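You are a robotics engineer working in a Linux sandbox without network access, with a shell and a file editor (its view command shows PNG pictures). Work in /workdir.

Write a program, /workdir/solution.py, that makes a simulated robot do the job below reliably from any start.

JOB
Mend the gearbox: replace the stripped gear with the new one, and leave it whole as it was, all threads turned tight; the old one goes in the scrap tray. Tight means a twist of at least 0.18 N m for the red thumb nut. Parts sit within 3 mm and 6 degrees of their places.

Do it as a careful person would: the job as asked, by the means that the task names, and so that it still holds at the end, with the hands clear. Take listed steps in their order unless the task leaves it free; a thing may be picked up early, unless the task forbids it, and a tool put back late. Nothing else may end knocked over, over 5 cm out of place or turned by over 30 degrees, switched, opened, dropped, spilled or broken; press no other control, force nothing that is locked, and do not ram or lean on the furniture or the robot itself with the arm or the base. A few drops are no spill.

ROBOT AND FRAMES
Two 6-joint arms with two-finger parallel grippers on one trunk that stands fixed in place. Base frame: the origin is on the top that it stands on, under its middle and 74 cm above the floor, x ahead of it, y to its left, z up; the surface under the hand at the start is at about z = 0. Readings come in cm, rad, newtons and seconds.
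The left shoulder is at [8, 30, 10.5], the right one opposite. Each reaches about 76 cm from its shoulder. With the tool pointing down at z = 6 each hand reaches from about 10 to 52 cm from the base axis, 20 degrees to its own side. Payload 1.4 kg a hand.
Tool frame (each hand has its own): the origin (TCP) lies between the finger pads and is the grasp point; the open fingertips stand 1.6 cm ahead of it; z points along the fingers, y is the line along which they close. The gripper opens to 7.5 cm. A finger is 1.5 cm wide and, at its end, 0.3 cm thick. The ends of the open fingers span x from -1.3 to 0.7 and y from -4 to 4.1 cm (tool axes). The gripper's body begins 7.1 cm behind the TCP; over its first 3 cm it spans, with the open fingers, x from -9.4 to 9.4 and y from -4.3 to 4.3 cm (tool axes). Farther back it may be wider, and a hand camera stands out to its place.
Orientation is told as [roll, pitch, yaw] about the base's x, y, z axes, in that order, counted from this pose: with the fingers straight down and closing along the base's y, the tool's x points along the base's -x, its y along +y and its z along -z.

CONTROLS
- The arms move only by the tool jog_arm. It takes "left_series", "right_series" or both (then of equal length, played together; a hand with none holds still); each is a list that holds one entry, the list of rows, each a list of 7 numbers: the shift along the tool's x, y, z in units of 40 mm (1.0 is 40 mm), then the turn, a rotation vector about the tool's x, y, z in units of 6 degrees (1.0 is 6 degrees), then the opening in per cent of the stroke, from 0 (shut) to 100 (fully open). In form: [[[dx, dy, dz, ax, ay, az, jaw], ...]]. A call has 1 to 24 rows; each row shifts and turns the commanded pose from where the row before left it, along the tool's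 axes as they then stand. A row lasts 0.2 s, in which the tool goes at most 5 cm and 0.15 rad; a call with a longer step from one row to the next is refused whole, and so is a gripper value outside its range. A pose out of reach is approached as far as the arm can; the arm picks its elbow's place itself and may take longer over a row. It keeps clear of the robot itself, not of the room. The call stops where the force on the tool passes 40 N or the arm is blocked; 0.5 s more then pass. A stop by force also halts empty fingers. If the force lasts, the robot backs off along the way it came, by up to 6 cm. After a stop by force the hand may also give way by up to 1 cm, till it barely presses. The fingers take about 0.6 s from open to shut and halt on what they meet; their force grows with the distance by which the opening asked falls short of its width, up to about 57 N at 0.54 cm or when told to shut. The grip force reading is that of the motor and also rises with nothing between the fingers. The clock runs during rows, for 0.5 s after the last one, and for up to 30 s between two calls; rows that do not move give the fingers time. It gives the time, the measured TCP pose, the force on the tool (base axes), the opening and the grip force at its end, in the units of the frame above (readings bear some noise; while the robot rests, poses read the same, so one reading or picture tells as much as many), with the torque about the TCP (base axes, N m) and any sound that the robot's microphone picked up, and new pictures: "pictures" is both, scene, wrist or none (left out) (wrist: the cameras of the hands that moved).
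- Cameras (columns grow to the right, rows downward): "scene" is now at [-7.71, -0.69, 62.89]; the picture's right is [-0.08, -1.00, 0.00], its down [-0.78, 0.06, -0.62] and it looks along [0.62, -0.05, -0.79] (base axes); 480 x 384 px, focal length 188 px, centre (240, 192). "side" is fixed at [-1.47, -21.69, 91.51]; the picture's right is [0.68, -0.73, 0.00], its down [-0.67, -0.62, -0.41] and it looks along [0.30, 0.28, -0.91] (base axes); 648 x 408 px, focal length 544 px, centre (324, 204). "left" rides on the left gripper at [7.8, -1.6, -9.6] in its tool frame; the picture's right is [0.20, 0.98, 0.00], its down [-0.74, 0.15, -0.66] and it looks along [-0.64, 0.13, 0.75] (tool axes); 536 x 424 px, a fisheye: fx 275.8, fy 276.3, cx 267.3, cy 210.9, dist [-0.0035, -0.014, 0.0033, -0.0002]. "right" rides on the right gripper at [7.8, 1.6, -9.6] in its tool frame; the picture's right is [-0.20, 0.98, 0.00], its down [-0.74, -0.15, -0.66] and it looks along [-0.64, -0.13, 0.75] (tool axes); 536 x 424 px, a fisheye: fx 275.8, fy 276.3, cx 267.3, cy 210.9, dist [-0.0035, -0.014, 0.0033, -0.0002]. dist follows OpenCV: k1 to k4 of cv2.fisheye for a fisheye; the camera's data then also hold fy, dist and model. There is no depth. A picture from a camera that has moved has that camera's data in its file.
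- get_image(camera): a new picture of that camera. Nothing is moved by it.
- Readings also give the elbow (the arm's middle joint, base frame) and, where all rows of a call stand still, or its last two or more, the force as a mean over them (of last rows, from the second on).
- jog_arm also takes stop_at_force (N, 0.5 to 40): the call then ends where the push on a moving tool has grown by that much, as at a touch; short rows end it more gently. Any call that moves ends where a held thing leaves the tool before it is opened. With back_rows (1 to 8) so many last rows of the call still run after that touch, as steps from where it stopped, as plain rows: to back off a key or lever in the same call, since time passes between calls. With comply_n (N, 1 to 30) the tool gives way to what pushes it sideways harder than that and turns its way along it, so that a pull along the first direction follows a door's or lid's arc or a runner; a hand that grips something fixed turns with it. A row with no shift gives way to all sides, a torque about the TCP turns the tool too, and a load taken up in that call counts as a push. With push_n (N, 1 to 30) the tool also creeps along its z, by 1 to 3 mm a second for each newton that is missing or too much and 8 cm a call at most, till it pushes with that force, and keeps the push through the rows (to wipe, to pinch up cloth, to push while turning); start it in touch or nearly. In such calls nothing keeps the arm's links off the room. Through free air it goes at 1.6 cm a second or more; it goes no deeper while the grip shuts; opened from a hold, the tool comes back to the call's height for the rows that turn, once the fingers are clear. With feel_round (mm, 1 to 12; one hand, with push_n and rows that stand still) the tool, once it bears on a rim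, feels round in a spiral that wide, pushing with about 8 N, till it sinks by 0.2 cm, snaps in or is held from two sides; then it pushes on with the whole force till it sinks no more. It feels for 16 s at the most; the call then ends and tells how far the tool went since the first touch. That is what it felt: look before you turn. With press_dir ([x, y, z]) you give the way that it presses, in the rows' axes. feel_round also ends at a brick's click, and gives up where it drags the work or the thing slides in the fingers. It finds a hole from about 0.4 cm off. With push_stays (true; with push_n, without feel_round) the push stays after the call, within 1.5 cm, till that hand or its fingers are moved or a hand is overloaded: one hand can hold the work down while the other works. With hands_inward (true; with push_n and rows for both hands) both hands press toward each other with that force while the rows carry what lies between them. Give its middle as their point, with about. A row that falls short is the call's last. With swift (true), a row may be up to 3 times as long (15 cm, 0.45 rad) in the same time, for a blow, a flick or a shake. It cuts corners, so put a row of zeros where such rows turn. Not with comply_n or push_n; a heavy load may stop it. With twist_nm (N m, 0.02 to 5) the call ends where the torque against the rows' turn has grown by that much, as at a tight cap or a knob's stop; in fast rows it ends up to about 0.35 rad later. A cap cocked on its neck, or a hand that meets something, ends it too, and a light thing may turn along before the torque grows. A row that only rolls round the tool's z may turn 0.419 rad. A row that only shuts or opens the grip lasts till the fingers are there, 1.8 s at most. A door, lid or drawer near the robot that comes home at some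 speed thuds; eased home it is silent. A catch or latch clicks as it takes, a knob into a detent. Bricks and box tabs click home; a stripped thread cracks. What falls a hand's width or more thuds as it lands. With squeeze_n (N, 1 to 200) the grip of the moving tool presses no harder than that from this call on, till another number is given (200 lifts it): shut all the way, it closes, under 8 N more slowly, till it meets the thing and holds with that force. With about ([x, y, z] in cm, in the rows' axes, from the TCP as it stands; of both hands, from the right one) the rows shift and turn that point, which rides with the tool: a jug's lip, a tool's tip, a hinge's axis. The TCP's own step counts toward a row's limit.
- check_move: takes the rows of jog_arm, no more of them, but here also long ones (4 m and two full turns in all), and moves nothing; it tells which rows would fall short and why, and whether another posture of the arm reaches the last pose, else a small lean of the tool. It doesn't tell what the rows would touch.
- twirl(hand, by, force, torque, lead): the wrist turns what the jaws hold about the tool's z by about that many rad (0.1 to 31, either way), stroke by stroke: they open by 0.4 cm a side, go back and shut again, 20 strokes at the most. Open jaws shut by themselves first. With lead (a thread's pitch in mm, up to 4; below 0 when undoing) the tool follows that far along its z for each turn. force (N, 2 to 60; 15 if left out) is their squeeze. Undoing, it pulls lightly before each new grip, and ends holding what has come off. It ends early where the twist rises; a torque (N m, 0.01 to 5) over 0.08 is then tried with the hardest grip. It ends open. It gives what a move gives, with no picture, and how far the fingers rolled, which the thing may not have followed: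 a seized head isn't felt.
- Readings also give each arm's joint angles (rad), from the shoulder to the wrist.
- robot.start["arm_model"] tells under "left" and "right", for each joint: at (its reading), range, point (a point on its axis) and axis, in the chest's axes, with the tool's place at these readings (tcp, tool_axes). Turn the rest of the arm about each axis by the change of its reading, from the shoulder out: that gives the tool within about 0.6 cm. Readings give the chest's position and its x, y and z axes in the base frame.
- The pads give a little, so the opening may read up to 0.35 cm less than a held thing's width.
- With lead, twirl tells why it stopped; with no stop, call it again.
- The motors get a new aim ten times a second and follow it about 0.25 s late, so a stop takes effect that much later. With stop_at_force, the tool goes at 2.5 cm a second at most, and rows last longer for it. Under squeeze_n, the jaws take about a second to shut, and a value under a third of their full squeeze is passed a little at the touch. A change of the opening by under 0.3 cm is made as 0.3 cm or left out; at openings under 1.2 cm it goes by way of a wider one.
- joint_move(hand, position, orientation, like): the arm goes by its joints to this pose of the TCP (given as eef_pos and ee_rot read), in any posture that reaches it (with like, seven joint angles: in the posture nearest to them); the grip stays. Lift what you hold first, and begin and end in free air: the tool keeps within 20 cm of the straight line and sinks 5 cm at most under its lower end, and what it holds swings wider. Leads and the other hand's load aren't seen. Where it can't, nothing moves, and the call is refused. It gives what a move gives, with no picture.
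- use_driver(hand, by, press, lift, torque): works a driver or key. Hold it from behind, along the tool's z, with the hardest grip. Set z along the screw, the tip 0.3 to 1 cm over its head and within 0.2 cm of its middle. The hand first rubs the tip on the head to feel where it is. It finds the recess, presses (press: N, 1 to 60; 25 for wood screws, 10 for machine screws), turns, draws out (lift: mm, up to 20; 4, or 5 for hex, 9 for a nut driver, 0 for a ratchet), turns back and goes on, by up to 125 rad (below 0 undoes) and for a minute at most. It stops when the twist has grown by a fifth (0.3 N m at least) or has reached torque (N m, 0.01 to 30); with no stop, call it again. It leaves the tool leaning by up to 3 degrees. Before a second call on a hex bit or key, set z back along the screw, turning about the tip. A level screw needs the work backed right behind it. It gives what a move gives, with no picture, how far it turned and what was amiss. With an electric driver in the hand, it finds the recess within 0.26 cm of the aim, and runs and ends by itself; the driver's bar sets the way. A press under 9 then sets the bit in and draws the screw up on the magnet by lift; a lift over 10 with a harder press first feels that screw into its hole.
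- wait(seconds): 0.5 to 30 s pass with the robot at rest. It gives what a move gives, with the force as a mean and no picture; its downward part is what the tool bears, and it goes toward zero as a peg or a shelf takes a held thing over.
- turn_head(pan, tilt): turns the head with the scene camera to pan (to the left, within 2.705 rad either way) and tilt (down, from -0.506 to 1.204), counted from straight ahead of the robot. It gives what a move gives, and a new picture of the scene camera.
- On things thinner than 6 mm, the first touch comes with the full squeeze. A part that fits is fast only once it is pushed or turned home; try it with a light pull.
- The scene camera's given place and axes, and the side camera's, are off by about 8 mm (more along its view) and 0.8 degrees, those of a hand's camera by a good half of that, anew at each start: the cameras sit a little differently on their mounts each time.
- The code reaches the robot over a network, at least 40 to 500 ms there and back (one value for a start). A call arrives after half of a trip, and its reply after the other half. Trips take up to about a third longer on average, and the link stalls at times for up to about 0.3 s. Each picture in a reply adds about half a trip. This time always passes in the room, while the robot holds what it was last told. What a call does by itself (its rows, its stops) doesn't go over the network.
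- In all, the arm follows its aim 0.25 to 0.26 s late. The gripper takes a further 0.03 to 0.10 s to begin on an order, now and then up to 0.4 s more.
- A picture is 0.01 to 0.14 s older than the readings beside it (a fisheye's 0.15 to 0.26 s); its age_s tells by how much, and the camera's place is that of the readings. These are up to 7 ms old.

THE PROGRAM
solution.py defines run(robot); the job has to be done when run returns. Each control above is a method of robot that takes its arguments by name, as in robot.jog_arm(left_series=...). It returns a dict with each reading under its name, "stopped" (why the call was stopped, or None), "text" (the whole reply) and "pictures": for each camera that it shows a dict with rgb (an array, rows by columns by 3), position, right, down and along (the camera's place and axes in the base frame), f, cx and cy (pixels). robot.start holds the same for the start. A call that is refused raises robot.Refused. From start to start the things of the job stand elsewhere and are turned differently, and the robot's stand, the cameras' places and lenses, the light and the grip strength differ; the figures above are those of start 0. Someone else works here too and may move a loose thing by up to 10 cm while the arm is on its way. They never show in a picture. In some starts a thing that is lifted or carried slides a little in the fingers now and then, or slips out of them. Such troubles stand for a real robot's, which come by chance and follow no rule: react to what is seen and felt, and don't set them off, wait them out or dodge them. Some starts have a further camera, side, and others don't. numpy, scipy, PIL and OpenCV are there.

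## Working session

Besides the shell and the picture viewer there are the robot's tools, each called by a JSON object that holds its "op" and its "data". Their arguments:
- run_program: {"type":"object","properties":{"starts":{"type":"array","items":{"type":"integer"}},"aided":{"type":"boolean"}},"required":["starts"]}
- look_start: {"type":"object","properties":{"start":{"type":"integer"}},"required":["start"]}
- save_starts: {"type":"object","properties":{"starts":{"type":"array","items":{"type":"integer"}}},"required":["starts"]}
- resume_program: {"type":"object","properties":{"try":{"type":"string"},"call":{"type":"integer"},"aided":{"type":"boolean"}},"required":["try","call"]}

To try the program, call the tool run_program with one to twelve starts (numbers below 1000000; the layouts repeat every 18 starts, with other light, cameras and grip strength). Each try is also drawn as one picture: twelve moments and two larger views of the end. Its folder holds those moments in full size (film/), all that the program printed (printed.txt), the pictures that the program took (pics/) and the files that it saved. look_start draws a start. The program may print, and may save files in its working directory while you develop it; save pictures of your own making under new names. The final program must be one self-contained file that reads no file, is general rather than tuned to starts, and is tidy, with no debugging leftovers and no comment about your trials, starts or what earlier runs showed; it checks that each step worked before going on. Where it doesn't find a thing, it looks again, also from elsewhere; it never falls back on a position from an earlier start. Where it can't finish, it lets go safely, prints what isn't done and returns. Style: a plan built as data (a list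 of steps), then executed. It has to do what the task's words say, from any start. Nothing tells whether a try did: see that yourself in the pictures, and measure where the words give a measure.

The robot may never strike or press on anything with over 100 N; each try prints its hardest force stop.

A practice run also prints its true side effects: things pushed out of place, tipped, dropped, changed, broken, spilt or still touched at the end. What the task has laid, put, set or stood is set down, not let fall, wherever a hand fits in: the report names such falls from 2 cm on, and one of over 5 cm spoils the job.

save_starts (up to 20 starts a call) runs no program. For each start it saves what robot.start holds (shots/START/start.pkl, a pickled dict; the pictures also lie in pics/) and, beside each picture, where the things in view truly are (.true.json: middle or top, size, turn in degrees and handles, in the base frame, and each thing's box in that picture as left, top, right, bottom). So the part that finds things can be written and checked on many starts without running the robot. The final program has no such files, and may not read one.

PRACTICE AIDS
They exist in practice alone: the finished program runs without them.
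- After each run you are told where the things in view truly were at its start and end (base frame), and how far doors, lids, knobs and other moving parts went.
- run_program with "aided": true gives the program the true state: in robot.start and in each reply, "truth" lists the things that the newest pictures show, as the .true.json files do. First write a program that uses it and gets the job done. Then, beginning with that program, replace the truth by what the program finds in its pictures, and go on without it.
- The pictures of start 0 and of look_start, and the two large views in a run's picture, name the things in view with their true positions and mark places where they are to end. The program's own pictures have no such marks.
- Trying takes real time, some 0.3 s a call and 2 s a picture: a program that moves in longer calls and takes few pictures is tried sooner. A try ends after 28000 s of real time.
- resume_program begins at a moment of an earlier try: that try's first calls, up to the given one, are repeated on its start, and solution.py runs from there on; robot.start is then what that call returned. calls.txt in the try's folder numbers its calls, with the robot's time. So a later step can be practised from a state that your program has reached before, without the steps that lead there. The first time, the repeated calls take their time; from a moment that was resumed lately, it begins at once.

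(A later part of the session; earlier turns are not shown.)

```bash
cd /workdir && sed -n 330,760p solution.py
```

```text
            edges = model(inverse(seen_as)[:3, 3])
            if len(edges) == 0:
                return
            pixels, across, weight, in_view = find_edges(picture, seen_as, edges, reach)

            def misses(vector):
                points = apply(start @ from_vector(vector), edges[:, :3])
                return ((picture.project(points) - pixels) * across).sum(1)

            change, miss = robust_steps(misses, change, weight, max(0.6, reach / 2.5), prior)
        self.pose = guess @ from_vector(change)
        miss = np.where(weight > 0, np.abs(miss), np.inf)
        lengthwise = np.abs(edges[:, 3]) > 0.7
        groups = [in_view & lengthwise, in_view & ~lengthwise]
        self.count = int((miss < 1).sum())
        self.share = min([(miss[group] < 1).mean() for group in groups if group.sum() > 8], default=0.0)
        self.cost = np.minimum(miss[in_view] ** 2, 1).mean() if in_view.any() else 1.0


def robust_steps(misses, vector, weight, scale, prior):
    """A few Gauss-Newton steps that discount misses beyond the scale."""
    for _ in range(4):
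        miss = misses(vector)
        jacobian = np.transpose([(misses(vector + step) - miss) / 1e-4 for step in 1e-4 * np.eye(6)])
        trust = weight / (1 + (miss / scale) ** 2) ** 2 / scale ** 2
        normal = jacobian.T @ (jacobian * trust[:, None]) + np.diag(prior)
        vector = vector - np.linalg.solve(normal, jacobian.T @ (trust * miss) + prior * vector)
    return vector, misses(vector)


def behind_box(points, eye, low, high):
    rays = np.where(np.abs(eye - points) < 1e-9, 1e-9, eye - points)
    a, b = (np.array(low) - points) / rays, (np.array(high) - points) / rays
    return np.maximum(np.minimum(a, b).max(1), 0) < np.minimum(np.maximum(a, b).min(1), 1)


def behind_cylinder(points, eye, centre, radius, bottom, top):
    rays = eye - points
    ends = np.clip((np.array([[bottom], [top]]) - points[:, 2]) / rays[:, 2], 0, 1)
    first, last = ends.min(0), ends.max(0)
    nearest = ((np.array(centre) - points[:, :2]) * rays[:, :2]).sum(1) / np.maximum(length(rays[:, :2]) ** 2, 1e-9)
    nearest = np.clip(nearest, first, last)[:, None]
    return (last > first) & (length(points[:, :2] + nearest * rays[:, :2] - centre) < radius)


# --------------------------------------------------------------- the things
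# The gearbox's frame lies on the table under its middle, x towards the large gear.

CASE_HALF = (9.6, 3.7)
CASE_TOP = 5.2
WELL_HALF = (7.31, 3.41)
WELL_FLOOR = 2.72
PLATE_TOP = 2.28
STUD_X = 8.4
STUD_TOP = 6.4
COVER_TOP = 5.7
SHAFT_X = -1.16
GEARS = ((-4.8, 1.6), (SHAFT_X, 2.4), (3.68, 2.8))  # x and outer radius
COVER_PLATE, HOLE_RADIUS = 0.5, 0.37
HANDLE_HALF, HANDLE_TOP = (1.94, 0.56), 2.3
GEAR_ROOT, GEAR_DISC, GEAR_HEIGHT = 1.95, 0.8, 2.37
NUT_RADIUS, NUT_NECK, NUT_HEIGHT = 1.267, 0.455, 1.395

CASE_EDGES = np.vstack(
    [rectangle_edge(*CASE_HALF, CASE_TOP, -1, BLUE), rectangle_edge(*WELL_HALF, CASE_TOP, 1, BLUE),
     rectangle_edge(*WELL_HALF, WELL_FLOOR, -1, BLUE)]
    + [round_edge([x, y, PLATE_TOP], 0.25, 1, RED, 10) for x in (10.2, -10.2) for y in (4.8, -4.8)])


def case_model(nuts, covered):
    """The gearbox with nuts on the given ends, with or without its cover."""
    def model(eye):
        points, sides = CASE_EDGES[:, :3], CASE_EDGES[:, 6:9]
        floor, plate = points[:, 2] == WELL_FLOOR, points[:, 2] == PLATE_TOP
        rim = ~floor & ~plate & (np.abs(points[:, :2]) < np.add(WELL_HALF, 0.1)).all(1)
        through = points + (eye - points) * ((CASE_TOP - points[:, 2]) / (eye[2] - points[:, 2]))[:, None]
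        hidden = floor & (np.abs(through[:, :2]) > np.subtract(WELL_HALF, 0.15)).any(1)
        outline = np.add(CASE_HALF, 0.15)
        hidden |= plate & behind_box(points, eye, [*-outline, PLATE_TOP + 0.05], [*outline, COVER_TOP])
        hidden |= rim & ((unit(eye - points) * sides).sum(1) > -0.06)
        for x, radius in GEARS:
            hidden |= behind_cylinder(points, eye, (x, 0), radius + 0.1, 2.8, 3.6)
            hidden |= behind_cylinder(points, eye, (x, 0), 0.95, 2.8, 5.1)
        for end in (1, -1):
            shape = (1.45, 5.6, 7.2) if end in nuts else (0.4, 5.3, STUD_TOP)
            hidden |= behind_cylinder(points, eye, (end * STUD_X, 0), *shape)
        if covered:
            hidden |= behind_box(points, eye, [-2.15, -0.75, 5.6], [2.15, 0.75, 7.6])
        return CASE_EDGES[~hidden]
    return model


def nut_model(eye):
    """A thumb nut; its frame lies in the middle of its lower face."""
    return np.vstack([cylinder_outline(eye, NUT_RADIUS, NUT_NECK, NUT_HEIGHT, 1, GREEN, 64),
                      round_edge([0, 0, NUT_HEIGHT], 0.325, 1, RED, 20)])


def handle_model(eye):
    """The cover's red handle; the cover's frame lies in the middle of its lower face."""
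    return box_outline(eye, [-HANDLE_HALF[0], -HANDLE_HALF[1], COVER_PLATE], [*HANDLE_HALF, HANDLE_TOP], NOT_RED)


def cover_model(eye):
    """The handle with the faint edges and holes of the clear plate."""
    holes = [round_edge([x, 0, COVER_PLATE], HOLE_RADIUS, -1, WARM, 16) for x in (STUD_X, -STUD_X)]
    plate = box_outline(eye, [-CASE_HALF[0], -CASE_HALF[1], 0], [*CASE_HALF, COVER_PLATE], WARM, 0.3)
    return np.vstack([handle_model(eye), plate, *holes])


def gear_model(eye):
    """The disc and bore of the middle gear; its frame lies in the middle of its lower face."""
    disc = round_edge([0, 0, GEAR_DISC], GEAR_ROOT, -1, RED, 88)
    hidden = behind_cylinder(disc[:, :3], eye, (0, 0), 0.9, GEAR_DISC, GEAR_HEIGHT + 0.05)
    return np.vstack([disc[~hidden], round_edge([0, 0, GEAR_HEIGHT], 0.335, 1, RED, 24)])


def tooth_phase(picture, gear, teeth, radius, z, mix):
    """The angle of a tooth in the gear's frame, and how clearly the teeth show (0 to 1)."""
    ring = round_edge([0, 0, z], radius, 1, mix, 12 * teeth)[:, :3]
    pixels = picture.pixels(apply(gear, ring))[None]
    values = picture.colours(pixels)[0] @ mix
    values -= ndimage.uniform_filter1d(values, 12, mode="wrap")
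    eye = apply(inverse(gear), picture.pose[:3, 3])
    use = ndimage.minimum_filter1d(picture.shows(pixels)[0], 12, mode="wrap")
    use &= ~behind_cylinder(ring, eye, (0, 0), 0.9, GEAR_DISC, GEAR_HEIGHT)
    wave = (values * np.exp(1j * teeth * np.arctan2(ring[:, 1], ring[:, 0])))[use].sum()
    return np.angle(wave) / teeth, np.abs(wave) / max(np.abs(values[use]).sum(), 1e-9)


# ---------------------------------------------------------------- the hands

STROKE = 7.5
ROLL_LIMIT = 2.0
TRAVEL_HEIGHT = 11.0
CAMERA_MOUNT = {"right": (7.8141, 1.6117, -9.7106, -0.5146, -0.6324, 1.6902),
                "left": (7.8137, -1.6174, -9.6511, -0.5996, -0.4884, 1.3037)}
# Corners of a finger's outline as its hand's camera sees it: x, y beyond the pad, z.
FINGER = np.array([[0.595, 2.39, -5.175], [0.6, 0.735, -1.185], [0.575, 0.26, 1.57],
                   [0.45, 0.015, 1.64], [-0.8, -0.035, 1.24], [-5.7, 0.245, -4.27]])
# How far friction keeps each joint behind its aim.
LAG = np.array([4, 11, 9, 7, 3, 7]) * 1e-3


def finger_outline(width, sign):
    return FINGER * [1, sign, 1] + [0, sign * width / 2, 0]


def finger_edges(width):
    edges = []
    for s in (1, -1):
        corners = finger_outline(width, s)
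        sides = [((0, s, 0), 24, (0.05, 0.95)), ((0, s, 0), 12, (0.1, 0.9)), ((0, 0, 1), 2, (0.4, 0.6)),
                 ((0, -s, 0.5), 3, (0.15, 0.6)), ((0, -s, 0), 30, (0.06, 0.8))]
        for start, end, (side, count, span) in zip(corners, corners[1:], sides):
            edges.append(straight_edge(start, end, side, RED, count, span))
    return np.vstack(edges)


def shares(steps):
    """How much of a move is done after each of about so many steps; a long move starts and ends gently."""
    count = int(np.ceil(steps + 1e-6))
    gently = [0.4, count - 0.4] if count > 3 else []
    return np.sort([*range(1, count + 1), *gently]) / count


class Link:
    """Passes calls to the robot and keeps the newest readings."""

    def __init__(self, robot):
        self.robot = robot
        self.readings = robot.start

    def call(self, name, **arguments):
        try:
            reply = getattr(self.robot, name)(**arguments)
        except self.robot.Refused as refusal:
            raise Trouble(f"{name} was refused: {refusal}") from refusal
        if "left_eef_pos" in reply:
            self.readings = reply
        return reply


class Hand:
    """One arm with its gripper and camera.

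    The joints are soft, so the hand keeps apart what it has told them (aim), what they
    read (joints) and what these readings are off by (offset).
    """

    def __init__(self, link, side):
        self.link, self.side = link, side
        self.chain = Chain(link.robot.start, side)
        self.offset = np.zeros(6)
        self.mount = from_vector(CAMERA_MOUNT[side])
        self.jaw = 100.0
        self.load = None
        self.start_afresh()

    def start_afresh(self):
        """Take the aim to be where the joints are; the next moves show how far that is off."""
        self.aim = self.goal = self.joints()
        self.doubt = 0.8

    def reading(self, name):
        return self.link.readings[f"{self.side}_{name}"]

    def joints(self):
        turn = Rotation.from_euler("xyz", self.reading("ee_rot")).as_rotvec()
        joints = self.chain.backward(pose(self.chain.shift + self.reading("eef_pos"), turn) @ FINGERS_DOWN)
        return np.array(self.reading("joint angles"))[Chain.JOINTS] if joints is None else joints

    def pose_at(self, joints):
        return self.chain.forward(joints + self.offset)

    def tool(self):
        return self.pose_at(self.joints())

    def exact(self, goal):
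        """Joint readings at which the tool has the goal pose, or None."""
        joints = self.chain.backward(goal)
        return None if joints is None else joints - self.offset

    def solve(self, goal):
        """Like exact, but leans the tool outward where the wrist cannot bend far enough."""
        outward = unit(goal[:2, 3] - self.chain.foot)
        lean = 0.0
        while lean < 0.7:
            leaned = goal.copy()
            leaned[:3, :3] = pose(turn=lean * np.array([outward[1], -outward[0], 0]))[:3, :3] @ goal[:3, :3]
            joints = self.exact(leaned)
            margin = self.chain.margin(joints)
            if margin > 0.035:
                return joints
            if joints is not None and abs(joints[5]) > ROLL_LIMIT:
                break
            lean += np.clip((0.035 - margin) / 3, 0.004, 0.08)
        raise Trouble(f"the {self.side} hand cannot reach {goal[:3, 3].round(1)}")

    def strain(self, goal):
        """How awkward it is for the arm to work at a pose and to rise from it."""
        try:
            joints = [self.solve(raised(goal, height)) for height in (0, 3)]
        except Trouble:
            return np.inf
        leans = [length(self.pose_at(some)[:3, 2] - goal[:3, 2]) for some in joints]
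        roll = self.chain.mirror * joints[0][5]
        return 100 * leans[0] + 30 * leans[1] + 0.2 * (roll - 0.6) ** 2 + 10 * max(0, abs(roll) - 1.6)

    def path(self, first, goal, step, turn=0.13):
        """Joint angles on the way to a pose, round the arm's foot, by at most step and turn in a row."""
        last = self.solve(goal)
        start = self.pose_at(first)
        ends = self.chain.polar(start), self.chain.polar(goal)
        count = max(length(goal[:3, 3] - start[:3, 3]) / step, np.abs(last - first)[[0, 3, 4, 5]].sum() / turn)
        path = []
        for share in shares(count)[:-1]:
            between = self.pose_at(first + share * (last - first))
            between[:3, 3] = self.chain.position(*(ends[0] + share * (ends[1] - ends[0])))
            path.append(self.solve(between))
        return path + [last]

    def route(self, goal):
        """The way to a pose that passes over the things on the table: up, across and down."""
        start = self.pose_at(self.goal)
        if apart(start, goal) < 1 and abs(wrap(yaw_of(start) - yaw_of(goal))) < 0.3:
            return self.path(self.goal, goal, 1.2)
        height = max(TRAVEL_HEIGHT, min(start[2, 3], goal[2, 3]))
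        route = [self.goal]
        if start[2, 3] < height - 0.2:
            route += self.path(route[-1], raised(start, height - start[2, 3]), 1.2)
        route += self.path(route[-1], raised(goal, max(0, height - goal[2, 3])), 2.5)
        if goal[2, 3] < height:
            route += self.path(route[-1], goal, 1.2)
        return route[1:]

    def rows(self, aims):
        poses = [self.chain.forward(joints) for joints in [self.aim, *aims]]
        steps = [to_vector(inverse(a) @ b) for a, b in zip(poses, poses[1:])]
        return [[*map(float, np.r_[step[:3] / 4, np.degrees(step[3:]) / 6]), self.jaw] for step in steps]

    def passable(self, path):
        """How many steps of a path the arm can take before it would meet the robot itself."""
        reply = self.link.call("check_move", **{f"{self.side}_series": [self.rows(path)]})
        short = re.search(r"\d+", reply.get(f"{self.side} hand would fall short", ""))
        return int(short.group()) - 1 if short else len(path)

    def allows(self, goal):
        """Whether the arm can travel to a pose."""
        try:
            route = self.route(goal)
        except Trouble:
            return False
        route = route[::-int(np.ceil(len(route) / 24))][::-1]
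        return self.passable(route) == len(route)

    def sweep(self, goal):
        """The lowest and the highest yaw that the tool can roll to from a pose."""
        step, limits = 0.16, []
        for way in (-1, 1):
            path = []
            for turn in way * step * np.arange(24):
                joints = self.exact(goal @ pose(turn=(0, 0, -turn)))
                if self.chain.margin(joints) < 0.035 or turn and abs(joints[5]) > ROLL_LIMIT - 0.12:
                    break
                path.append(joints)
            count = self.passable(path) if path else 0
            limits.append(yaw_of(goal) + way * step * (count - 1 - (count < len(path))))
        if limits[1] - limits[0] < 0.6:
            raise Trouble(f"the {self.side} hand has no room to turn")
        return limits

    def play(self, aims, **options):
        """Lead the aim through these joint angles."""
        fine = [self.aim]
        for aim, row in zip(aims, np.array(self.rows(aims))):
            count = int(np.ceil(max(length(row[:3]) / 1.15, length(row[3:6]) / 1.38, 1e-6)))
            fine += list(np.linspace(fine[-1], aim, count + 1)[1:])
        for first in range(1, len(fine), 24):
            batch = fine[first:first + 24]
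            reply = self.link.call("jog_arm", **{f"{self.side}_series": [self.rows(batch)]}, **options)
            self.aim = batch[-1]
            stopped = reply["stopped"] or ("out of reach" if "out of reach" in reply["text"] else None)
            if stopped:
                self.start_afresh()
                raise Trouble(f"the {self.side} hand was {stopped}")

    def follow(self, path, free=True):
        """Take the joints along a path, each aimed ahead by what its friction holds back.

        Where the path ends in free air, any further lag is an error in the aim.
        """
        lead = np.clip(self.aim - self.goal, -LAG, LAG)
        aims = []
        for joints in path:
            lead = np.clip(lead + 4 * (joints - self.goal), -LAG, LAG)
            aims.append(joints + lead)
            self.goal = joints
        self.play(aims)
        if free:
            lag = self.aim - self.joints()
            friction = np.where(np.abs(lead) < LAG, np.clip(lag, -LAG, LAG), lead)
            self.aim = self.aim - self.doubt * np.clip(lag - friction, -0.02, 0.02)
            self.doubt = 0.35 + 0.4 * (self.doubt - 0.35)

    def move(self, goal, step):
        self.follow(self.path(self.goal, goal, step))

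    def press(self, goal, step):
        """Move towards a pose that something may keep the tool from."""
        self.follow(self.path(self.goal, goal, step), free=False)

    def lift(self, height, step=1.0):
        self.move(raised(self.pose_at(self.goal), height), step)

    def travel(self, goal):
        self.follow(self.route(goal))

    def relax(self):
        """Stop pressing on whatever the tool touches."""
        self.goal = self.joints()
        self.play([self.goal])

    def settle(self, goal, tolerance=0.07, tries=8):
        """Nudge the joints until the tool rests within the tolerance of the goal."""
        self.goal = self.solve(goal)
        for attempt in range(tries + 1):
            joints = self.joints()
            jacobian = self.chain.jacobian(joints + self.offset)[1]
            missing = self.goal - joints
            error = jacobian @ missing
            level = abs(error[2]) < max(0.15, 2 * tolerance) and length(error[3:]) < 0.015
            if level and length(error[:2]) < tolerance or attempt == tries:
                break
            if level and length(error[:2]) < 0.25:
                missing = np.r_[0, 0, 0, np.linalg.solve(jacobian[:2, 3:5], error[:2]), 0]
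            way = np.sign(missing) * (np.abs(missing) > 0.0015)
            aim = joints + np.abs(way) * missing + way * LAG
            stuck = (way != 0) & ((aim - self.aim) * way < 0.002)
            aim = np.where(stuck, self.aim + way * np.clip(np.abs(missing), 0.002, 0.02), aim)
            self.play([aim, aim])
        self.aim = joints + np.clip(self.aim - joints, -1.5 * LAG, 1.5 * LAG)

    def grip(self, opening, squeeze=None):
        """Set the jaws to an opening in cm."""
        self.jaw = float(np.clip(opening / STROKE * 100, 0, 100))
        self.play([self.aim], **({} if squeeze is None else {"squeeze_n": squeeze}))
        return self.reading("width")

    def roll(self, angle, turn=0.13):
        """Turn about the vertical through the load, or else the TCP; a positive angle does up a thread."""
        start = self.pose_at(self.goal)
        pivot = pose((start if self.load is None else start @ self.load.held)[:3, 3])
        turns = [upright(0, 0, 0, -share * angle) for share in shares(abs(angle) / turn)]
        self.follow([self.solve(pivot @ some @ inverse(pivot) @ start) for some in turns], free=self.jaw > 0)

    def twist(self, notable):
        """The twist on the tool about the vertical; a notable one is read several times."""
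        twists = [self.reading("ft_torque")[2]]
        while np.mean(twists) > notable and len(twists) < 3:
            self.link.call("wait", seconds=0.5)
            twists.append(self.reading("ft_torque")[2])
        return np.mean(twists)

    def look(self):
        """A picture from the hand's camera, placed by the corrected readings, the gripper masked."""
        self.link.call("wait", seconds=0.5)
        picture = Picture(self.link.call("get_image", camera=self.side)["pictures"][self.side])
        picture.pose = self.tool() @ self.mount
        picture.width = self.reading("width")
        self.mask_gripper(picture)
        return picture

    def mask_gripper(self, picture):
        rows, columns = np.indices(picture.free.shape)
        picture.free[(rows > 330) | (np.hypot(columns - picture.centre[0], rows - picture.centre[1]) > 270)] = 0
        gripper = np.zeros_like(picture.free)
        for sign in (1, -1):
            corners = finger_outline(picture.width, sign)
            corners = np.vstack([corners, corners[-1] + [0, 2 * sign, -2.5], corners[0] + [0, 0, -2]])
            outline = np.vstack([np.linspace(a, b, 8) for a, b in zip(corners, corners[1:])])
            cv2.fillPoly(gripper, [np.int32(picture.project(apply(inverse(self.mount), outline)).round())], 1)
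        picture.free[cv2.dilate(gripper, np.ones((7, 7))) > 0] = 0

    def fit_mount(self, pictures):
        """Find where the camera sits on the gripper from the outlines of the open fingers."""
        nominal, change = from_vector(CAMERA_MOUNT[self.side]), np.zeros(6)
        prior = np.array([0.3, 0.3, 0.5, 0.005, 0.005, 0.005]) ** -2
        edges = [finger_edges(picture.width) for picture in pictures]
        points = np.vstack(edges)[:, :3]
        for picture in pictures:
```

```bash
cd /workdir && sed -n 760,1230p solution.py
```

```text
        for picture in pictures:
            picture.free[:] = 1
        for reach in (20, 14, 10, 6, 4, 3, 2, 2, 2):
            seen_as = inverse(nominal @ from_vector(change))
            found = [find_edges(picture, seen_as, some, reach) for picture, some in zip(pictures, edges)]
            pixels, across, weight, _ = map(np.concatenate, zip(*found))

            def misses(vector):
                seen = apply(inverse(nominal @ from_vector(vector)), points)
                return ((pictures[0].project(seen) - pixels) * across).sum(1)

            change, miss = robust_steps(misses, change, weight, max(0.6, reach / 2.5), prior)
        self.mount = nominal @ from_vector(change)
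        return ((np.abs(miss) < 0.7) & (weight > 0)).mean()

    def fit_offset(self, views, case):
        """Find the joints' offsets from views of the gearbox: (joints, its pose in the camera's frame)."""
        def misses(unknown):
            placed = pose((*unknown[6:8], 0)) @ case @ upright(0, 0, 0, unknown[8])
            rows = []
            for joints, seen_as in views:
                by_arm = self.chain.forward(joints + unknown[:6])
                by_sight = placed @ inverse(self.mount @ seen_as)
                rows.append(to_vector(inverse(by_arm) @ by_sight) * [10, 10, 10, 200, 200, 200])
            return np.r_[np.ravel(rows), unknown / [0.03, 0.03, 0.03, 0.03, 0.03, 0.03, 1.5, 1.5, 0.1]]

        result = least_squares(misses, np.zeros(9))
        self.offset = result.x[:6]
        return np.abs(result.fun[:-9]).max()


# ----------------------------------------------------- finding things by colour

def chroma(colours):
    """Red and blue against green, as logarithms."""
    logs = np.log(np.maximum(colours, 0) + 8)
    return logs[..., [0, 2]] - logs[..., 1:2]


def ramp(values, low, high):
    return np.clip((values - low) / (high - low), 0, 1)


def table_chroma(picture, centre, half):
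    """The commonest yellowish chroma in a region of the table: that of its wood."""
    chart = Chart(picture, 0, centre, half, 0.7)
    values = chroma(chart.colours[chart.shown])
    mode = np.median(values[values[:, 1] <= np.percentile(values[:, 1], 40)], 0)
    for radius in (0.15, 0.12, 0.08, 0.06, 0.06):
        mode = values[length(values - mode) <= max(radius, length(values - mode).min())].mean(0)
    return mode


# Each of these rates colours from 0 to 1, given their chroma against that of the table.

def redness(tint, colours):
    return ramp(tint[..., 0], 0.35, 0.65)


def greyness(tint, colours):
    return ramp(tint @ [-1, 1], 0.1, 0.4)


def blueness(tint, colours):
    return ramp(-tint[..., 0], 0.25, 0.38)


def whiteness(tint, colours):
    brightness = np.sqrt(np.maximum(colours[..., 0], 0) / 255)
    return greyness(tint, colours) * brightness * (1.2 - blueness(tint, colours))


def yellowness(tint, colours):
    return ramp(-tint[..., 1], 0.05, 0.3) * (1 - redness(tint, colours))


def grey_or_red(tint, colours):
    return np.maximum(greyness(tint, colours), redness(tint, colours))


class Chart:
    """A picture redrawn from above as if all of it lay at one height."""

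    def __init__(self, picture, z, centre, half, cell):
        self.cell = cell
        steps = [np.arange(c - h, c + h, cell) for c, h in zip(centre, np.broadcast_to(half, 2))]
        self.points = np.stack(np.meshgrid(*steps, [z], indexing="ij"), -1)[:, :, 0]
        pixels = picture.pixels(self.points)
        self.colours, self.shown = picture.colours(pixels), picture.shows(pixels)

    def rate(self, rating, table):
        return rating(chroma(self.colours) - table, self.colours)

    def match(self, feature, half, turns):
        """Places and turns at which a round or oblong patch stands out, with scores, best first."""
        border = 0.6 + 0.1 * np.max(half)
        size = int((np.hypot(*np.broadcast_to(half, 2)) + border + 0.5) / self.cell)
        offsets = np.stack(np.mgrid[-size:size + 1, -size:size + 1], -1) * self.cell

        def mean(layer, kernel):
            kernel = np.float32(kernel / kernel.sum())
            return cv2.filter2D(np.float32(layer * self.shown), -1, kernel, borderType=cv2.BORDER_CONSTANT)

        scores = []
        for yaw in turns:
            local = offsets @ upright(0, 0, 0, yaw)[:2, :2]
            beyond = length(local) - half if np.ndim(half) == 0 else (np.abs(local) - half).max(-1)
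            patch, ring = beyond < 0, (beyond > 0.4) & (beyond < 0.4 + border)
            sides = [ring & (way * local[..., axis] > 0) for way in (1, -1) for axis in (0, 1)]
            inside = mean(feature, patch) / np.maximum(mean(1, patch), 0.75)
            outside = [1 - mean(1 - feature, side) / np.maximum(mean(1, side), 0.4) for side in sides]
            scores.append(inside - np.max(outside, 0))
        best, turn = np.max(scores, 0), np.asarray(turns)[np.argmax(scores, 0)]
        peaks = (best == ndimage.maximum_filter(best, 2 * int(1.5 / self.cell) + 1)) & (best > 0.08)
        found = [(best[i, j], self.points[i, j], turn[i, j]) for i, j in np.argwhere(peaks)]
        return sorted(found, key=lambda peak: -peak[0])


# What the program knows of each kind of thing: a rough edge model that finds it, the full one, and
# the shares of its edges that make a fit possible and sure; the colour, half size and height of the
# patch that gives it away; half its footprint and its height; and, for a part, how high above its
# lower face the TCP goes, and how wide it is there.
Kind = namedtuple("Kind", "rough model possible sure colour patch patch_z half top grip_z width")
CASE = Kind(None, None, 0.42, 0.55, grey_or_red, (9.4, 3.5), CASE_TOP, (10.8, 5.6), 7.5, None, None)
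TRAY = Kind(None, None, None, None, redness, (6.3, 5.3), 2.5, (6.5, 5.5), 3.2, None, None)
NUT = Kind(nut_model, nut_model, 0.57, 0.74, redness, 1.3, 1.0, (1.3, 1.3), NUT_HEIGHT, 2.1, 2.5)
COVER = Kind(handle_model, cover_model, 0.5, 0.7, redness, (2.1, 0.7), 1.5, CASE_HALF, HANDLE_TOP, 2.45, 1.15)
NEW_GEAR = Kind(gear_model, gear_model, 0.57, 0.74, whiteness, 2.0, 1.0, (2.4, 2.4), GEAR_HEIGHT, 2.7, 1.6)
OLD_GEAR = NEW_GEAR._replace(possible=0.48, sure=0.65, colour=yellowness)


class Thing:
    """Something on the table. A part of the gearbox has a seat: its pose in the gearbox's frame."""

    def __init__(self, name, kind, seat=None, fitted=False):
        self.name, self.kind, self.seat, self.fitted = name, kind, seat, fitted
        self.round = np.ndim(kind.patch) == 0
        self.pose = None  # where it was last seen
        self.held = None  # its pose in the tool's frame while a hand has it

    def distance(self, points):
        """How far points are from its bounding box."""
        local = apply(inverse(self.pose), points)
        beyond = np.abs(local) - [*self.kind.half, 0]
        beyond[..., 2] = local[..., 2] - self.kind.top
        return length(np.maximum(beyond, 0))

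    def covers(self, other):
        """Whether a pose lies within its footprint."""
        return (np.abs(apply(inverse(self.pose), other[:3, 3])[:2]) < self.kind.half).all()

    def hides(self, points, picture):
        """Which points it may hide in a picture."""
        local, half = inverse(self.pose), np.add(self.kind.half, 0.7)
        return behind_box(apply(local, points), apply(local, picture.pose[:3, 3]),
                          [*-half, -1], [*half, 0.8 * self.kind.top])

    def sightings(self, picture, table, floor, centre, half):
        """Poses at which its colour and size show if it stands at the floor's height, with scores."""
        kind = self.kind
        chart = Chart(picture, floor + kind.patch_z, centre, half, np.clip(np.min(kind.patch) / 8, 0.2, 0.4))
        yaw = -np.pi / 2 if self.pose is None else yaw_of(self.pose)
        turns = [yaw] if self.round else yaw + np.radians(np.arange(-90, 90, 6))
        found = chart.match(chart.rate(kind.colour, table), kind.patch, turns)
        return [(score, upright(*point[:2], floor, turn)) for score, point, turn in found]

    def leaning(self, place, turn, picture):
        """A sighted pose, tipped and slid along the line of sight until its low edge is on the table."""
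        patch, eye = np.array([0, 0, self.kind.patch_z]), picture.pose[:3, 3]
        axes, sight = (place @ pose(turn=turn))[:3, :3], apply(place, patch) - eye
        height = np.abs(axes[2]) @ [*self.kind.half, self.kind.patch_z]
        return from_axes(axes.T, eye + sight * (height - eye[2]) / sight[2] - axes @ patch)


WORK_CENTRE, WORK_HALF = (26, 0), (24, 46)
# Points on the outside of the gripper and its camera, in the tool's frame.
GRIPPER = np.array([(x, way * y, z) for way in (1, -1) for x, y, z in (
    (0, 2.3, 1.6), (-2.5, 2.6, -0.5), (0.6, 2.8, -1.2), (-4, 3, -2.4), (-5.7, 3, -4.3), (0.6, 4.5, -5.2),
    (-9.4, 4.3, -7.1), (-4.5, 4.3, -7.1), (4.5, 4.3, -7.1), (9.4, 4.3, -7.1), (11, 2, -9))])


class Room:
    """Where the table is bare and flat, and where other people's things may stand.

    The landmark is where the first of the things lies on this chart.
    """

    def __init__(self, picture, table, things):
        self.landmark = things[0].pose
        self.chart = chart = Chart(picture, 0, WORK_CENTRE, WORK_HALF, 0.5)
        ours = np.any([thing.hides(chart.points.reshape(-1, 3), picture) for thing in things], 0)
        ours = ours.reshape(chart.shown.shape)
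        wood = chart.shown & (chart.rate(lambda tint, _: length(tint), table) < 0.13)
        blue = chart.shown & (chart.rate(blueness, table) > 0.8)
        blue &= chart.colours[..., 1] > 0.4 * np.median(chart.colours[wood][:, 1])
        wood, blue = self.large_patches(wood), self.large_patches(blue)
        self.flat = np.maximum(self.depth(wood), self.depth(blue))
        self.open = self.depth(ndimage.binary_closing(wood | blue | ours, np.ones((5, 5))))

    @staticmethod
    def large_patches(mask):
        mask = ndimage.binary_opening(ndimage.median_filter(mask, 3), np.ones((5, 5)))
        labels, _ = ndimage.label(mask)
        return mask & (np.bincount(labels.ravel())[labels] > 500)

    def depth(self, mask):
        """How far each cell lies inside a region."""
        return ndimage.distance_transform_edt(np.pad(mask, 1))[1:-1, 1:-1] * self.chart.cell

    def read(self, layer, points):
        cells = np.round((points[..., :2] - self.chart.points[0, 0, :2]) / self.chart.cell).astype(int)
        cells = np.clip(cells, 0, np.subtract(layer.shape, 1))
        return layer[cells[..., 0], cells[..., 1]]

    def crowding(self, poses, shape, layer, things, wanted):
        """By how much a shape of points falls short of the wanted clearance, at each of many poses."""
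        poses = np.asarray(poses)
        points = np.einsum("nij,kj->nki", poses[:, :3, :3], shape) + poses[:, None, :3, 3]
        clearance = np.min([self.read(layer, points)] + [thing.distance(points) for thing in things], 0)
        return np.maximum(wanted - clearance, 0).max(1) ** 2


# ------------------------------------------------- what is known, and looking

NARROW, WIDE = (8, 5, 3, 2, 2), (24, 16, 11, 7, 4, 3, 2, 2)
ALL_ROUND = np.arange(24) * np.pi / 12
HEAD_POSES = ((0, 0.95), (0.35, 1.05), (-0.35, 1.05))
FLOORS = (0.2, WELL_FLOOR, COVER_TOP)
LEANS = [way * np.array(turn) for turn in ((0.38, 0, 0), (0.82, 0, 0), (0, 0.3, 0)) for way in (1, -1)]


def squared(held):
    """A part's pose in the tool's frame as the flat pads allow it: it can only slide and pivot between them."""
    turn = upright(0, 0, 0, 0 if held[1, 1] > 0 else np.pi)
    pitch = np.arctan2(held[0, 2], held[2, 2])
    return pose((held[0, 3], 0, held[2, 3]), (0, pitch, 0)) @ turn


class Job:
    """The robot, the things, and how to find and approach them."""

    def __init__(self, robot):
        self.link = Link(robot)
        self.hands = {side: Hand(self.link, side) for side in ("right", "left")}
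        self.case = Thing("gearbox", CASE)
        self.tray = Thing("scrap tray", TRAY)
        self.cover = Thing("cover", COVER, upright(0, 0, CASE_TOP), True)
        self.nuts = [Thing(f"{side} nut", NUT, upright(x, 0, COVER_TOP), True)
                     for side, x in (("right", STUD_X), ("left", -STUD_X))]
        self.old = Thing("stripped gear", OLD_GEAR, upright(SHAFT_X, 0, WELL_FLOOR), True)
        self.new = Thing("new gear", NEW_GEAR, upright(SHAFT_X, 0, WELL_FLOOR))
        self.parts = [self.cover, *self.nuts, self.old, self.new]
        self.room = None
        self.working = list(self.hands.values())

    def named(self, name):
        return {**self.hands, **{part.name: part for part in self.parts}}[name]

    def where(self, thing):
        return self.case.pose @ thing.seat if thing.fitted else thing.pose

    def lying(self, *but):
        """The things that lie on the table."""
        return [thing for thing in (self.case, self.tray, *self.parts)
                if thing.pose is not None and not thing.fitted and thing.held is None and thing not in but]

    # -- moving

    def nearest_hand(self, *places):
        return min(self.hands.values(), key=lambda hand: max(hand.chain.polar(place)[0] for place in places))

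    def rest(self, hand):
        hand.travel(pointing_down(*hand.chain.position(20, 0, 13), 0))
        self.working.remove(hand)

    def make_way(self, hand=None):
        """Put every hand but this one out of the way."""
        for other in [other for other in self.working if other is not hand]:
            self.rest(other)
        self.working = [hand] if hand else []

    def choose(self, hand, poses, costs=0.0):
        """The index of the tool pose that suits the arm best and leaves the gripper most room."""
        self.make_way(hand)
        others = [thing for thing in self.lying() if not thing.covers(poses[0])]
        costs = costs + self.room.crowding(poses, GRIPPER, self.room.open, others, 2.0)
        costs = costs + np.array([hand.strain(some) for some in poses])
        for index in np.argsort(costs):
            if costs[index] < 40 and hand.allows(poses[index]):
                return index
        raise Trouble(f"the {hand.side} hand cannot get to {poses[0][:3, 3].round(1)}")

    def hover(self, hand, place):
        """Bring a hand's camera to where it has a good view of a place."""
        distance, bearing, _ = hand.chain.polar(place)
        position = hand.chain.position(np.clip(distance, 17, 41), bearing, TRAVEL_HEIGHT + 1)
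        poses = [pointing_down(*position, yaw) for yaw in ALL_ROUND[::2]]
        hand.travel(poses[self.choose(hand, poses)])

    def approach(self, hand, thing, options, costs=0.0):
        """Bring the tool over a thing, wherever it now is. Options are tool poses in the thing's frame."""
        for _ in range(4):
            before = thing.pose
            option = options[self.choose(hand, [before @ option for option in options], costs)]
            goal = before @ option
            hand.travel(raised(goal, max(TRAVEL_HEIGHT - goal[2, 3], 2)))
            if not self.spot(thing, hand.look()):
                self.seek(thing)
            elif alike(goal, thing.pose @ option, 2):
                return option
        raise Trouble(f"the {thing.name} does not stay where it is seen")

    # -- looking

    def fit(self, thing, picture, guess, reaches, tilt):
        """The fit of a thing near a guess, or None if it is not there."""
        kind, spread = thing.kind, [2, 2, 1, tilt, tilt, 0.15]
        if thing is self.case:
            ends = [np.sign(nut.seat[0, 3]) for nut in self.nuts if nut.fitted]
            fit = Fit(picture, levelled(guess), case_model(ends, self.cover.fitted), spread, reaches)
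            plausible = fit.count >= 80 and abs(fit.pose[2, 3]) < 2.5
        else:
            rough = Fit(picture, guess, kind.rough, spread, WIDE).pose if reaches is WIDE else guess
            fit = Fit(picture, rough, kind.model, spread, NARROW)
            core = Fit(picture, fit.pose, kind.rough, [0.05, 0.05, 0.05, 0.005, 0.005, 0.005], NARROW[-1:])
            twins = [self.where(part) for part in self.parts
                     if part is not thing and part.kind.model is kind.model and part.held is None]
            plausible = (core.count >= 30 and core.share >= 0.3 and -0.95 < fit.pose[2, 3] < 8
                         and all(twin is None or apart(twin, fit.pose) > 1 for twin in twins))
        return fit if plausible and fit.share >= kind.possible else None

    def sightings(self, thing, picture, centre, half):
        """The few likeliest poses of a thing by its colour."""
        table = table_chroma(picture, centre, half)
        found = []
        for floor in FLOORS if thing.seat is not None else [0]:
            found += [(score, place) for score, place in thing.sightings(picture, table, floor, centre, half)
                      if floor < 1 or self.case.covers(place)]
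        return sorted(found, key=lambda sighting: -sighting[0])[:5]

    def guesses(self, thing, picture, below, tilt):
        """Ever wider sets of guesses at a thing's pose: where it was, where its colour shows, leaning there."""
        yield [(thing.pose, reaches, tilt) for reaches in (NARROW, WIDE)]
        if thing.seat is not None and self.case.covers(thing.pose):
            yield [(self.case.pose @ thing.seat, NARROW, tilt)]
        places = [place for _, place in self.sightings(thing, picture, below, 22)]
        yield [(place, WIDE, lean) for place in places for lean in (0.03, 0.3)]
        if thing.seat is not None:
            yield [(thing.leaning(place, turn, picture), WIDE, 0.3) for place in places[:3] for turn in LEANS]

    def spot(self, thing, picture, tilt=0.03):
        """Take a thing's pose from a hand's picture. Returns whether it shows there."""
        below = picture.pose[:2, 3] + 8 * picture.pose[:2, 2]
        if thing is self.tray:
            found = [place for score, place in self.sightings(thing, picture, below, 24) if score > 0.5]
            thing.pose = found[0] if found else thing.pose
            return bool(found)
        fits = []
        for guesses in self.guesses(thing, picture, below, tilt):
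            fits += filter(None, [self.fit(thing, picture, *guess) for guess in guesses])
            if any(fit.share >= thing.kind.sure for fit in fits):
                break
        if not fits:
            return False
        thing.pose = max(fits, key=lambda fit: fit.count * fit.share ** 2).pose
        if thing is not self.case and tilt_of(thing.pose) < 0.12:
            spread = [0.2, 0.2, 0.2, 0.02, 0.02, 0.02]
            thing.pose = levelled(Fit(picture, levelled(thing.pose), thing.kind.model, spread, NARROW).pose)
        return True

    def scene_pictures(self):
        yield Picture(self.link.call("get_image", camera="scene")["pictures"]["scene"])
        for pan, tilt in HEAD_POSES:
            yield Picture(self.link.call("turn_head", pan=pan, tilt=tilt)["pictures"]["scene"])

    def leads(self, thing):
        """Places to look for a thing: where it was, where the head's camera may see it, then all over."""
        if thing.pose is not None:
            yield thing.pose
        self.make_way()
        for _, place in self.sightings(thing, next(self.scene_pictures()), WORK_CENTRE, WORK_HALF)[:3]:
            yield place
        for x, y in ((22, -12), (32, -25), (34, -6), (22, 12), (32, 25), (34, 6)):
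            yield upright(x, y, 0, -np.pi / 2)

    def seek(self, thing):
        """Look for a thing from one place after another."""
        for lead in self.leads(thing):
            hand = self.nearest_hand(lead)
            try:
                self.hover(hand, lead)
            except Trouble:
                self.recover()
                continue
            thing.pose = lead if thing.pose is None else thing.pose
            if self.spot(thing, hand.look(), 0.15):
                return
        raise Trouble(f"the {thing.name} is not to be found")

    def watch(self, hand, picture):
        """See where the hand's load sits in its fingers."""
        part, tool = hand.load, hand.tool()
        if abs(hand.reading("width") - part.kind.width) > 0.5:
            raise Trouble(f"the {part.name} is no longer in the grip")
        loose = [0.5, 0.1, 0.5, 0.02, 0.2, 0.02]
        guesses = [(part.held, [0.05, 0.05, 0.05, 0.005, 0.005, 0.005], NARROW[1:]), (squared(part.held), loose, NARROW)]
        guesses += [(pose(turn=(0, pitch, 0)) @ squared(part.held), loose, WIDE)
                    for pitch in ([0] if part.round else [0, 0.3, -0.3, 0.6, -0.6])]
        fits = [Fit(picture, tool @ held, part.kind.model, spread, reaches) for held, spread, reaches in guesses]
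        best = max(fits, key=lambda fit: fit.count * (1.15 if fit is fits[0] else 1))
        if best.count > 20 and best.share > 0.6:
            part.held = inverse(tool) @ best.pose

    def recover(self):
        """After a trouble: note what has left the fingers, and let go of what is fixed."""
        for hand in self.hands.values():
            part, width = hand.load, hand.reading("width")
            if part and abs(width - part.kind.width) > 0.5:
                place = hand.tool() @ part.held
                part.pose = upright(*place[:2, 3], 0, yaw_of(place))
                part.held = hand.load = None
            if hand.load is None and hand.jaw == 0:
                hand.relax()
                hand.grip(max(width + 1.3, 3))


# --------------------------------------------------------- getting ready

def survey(job):
    """Find the gearbox, the tray, the new gear and the free room with the head's camera."""
    for picture in job.scene_pictures():
        table = table_chroma(picture, WORK_CENTRE, (20, 25))
        seen = []
        for thing, least in ((job.case, 0.45), (job.tray, 0.4), (job.new, 0.2)):
            thing.pose = None
            for score, place in thing.sightings(picture, table, 0.2, WORK_CENTRE, WORK_HALF):
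                if score > least and not any(other.hides(place[None, :3, 3], picture)[0] for other in seen):
                    thing.pose = place
                    seen.append(thing)
                    break
        if job.case in seen:
            job.room = Room(picture, table, seen)
        if len(seen) == 3:
            return
    if job.case not in seen:
        raise Trouble("the gearbox is not in sight")


def draw_back(job):
    job.make_way()


def calibrate(job, hand):
    """From several views of the gearbox, find how the hand's camera and joints are off, and tie it to the chart."""
    job.hover(hand, job.case.pose)
    if not job.spot(job.case, hand.look(), 0.15):
        job.seek(job.case)
        job.hover(hand, job.case.pose)
    distance, bearing, _ = hand.chain.polar(job.case.pose)
    pictures, views = [], []
    for roll, nearer, height in ((1.0, 0, 11), (0.4, 2, 13), (-0.2, 5, 12), (-0.9, 1, 11.5), (1.5, 3, 12), (0, 9, 13)):
        position = hand.chain.position(np.clip(distance - nearer, 17, 39 + 3 * abs(roll)), bearing, height)
        goal = pointing_down(*position, bearing - roll * hand.chain.mirror)
        if len(views) < 4 and hand.allows(goal):
            hand.travel(goal)
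            picture = hand.look()
            if job.spot(job.case, picture, 0.15):
                pictures.append(picture)
                views.append((hand.joints(), inverse(picture.pose) @ job.case.pose))
    if len(views) < 3:
        raise Trouble("too few good views of the gearbox")
```

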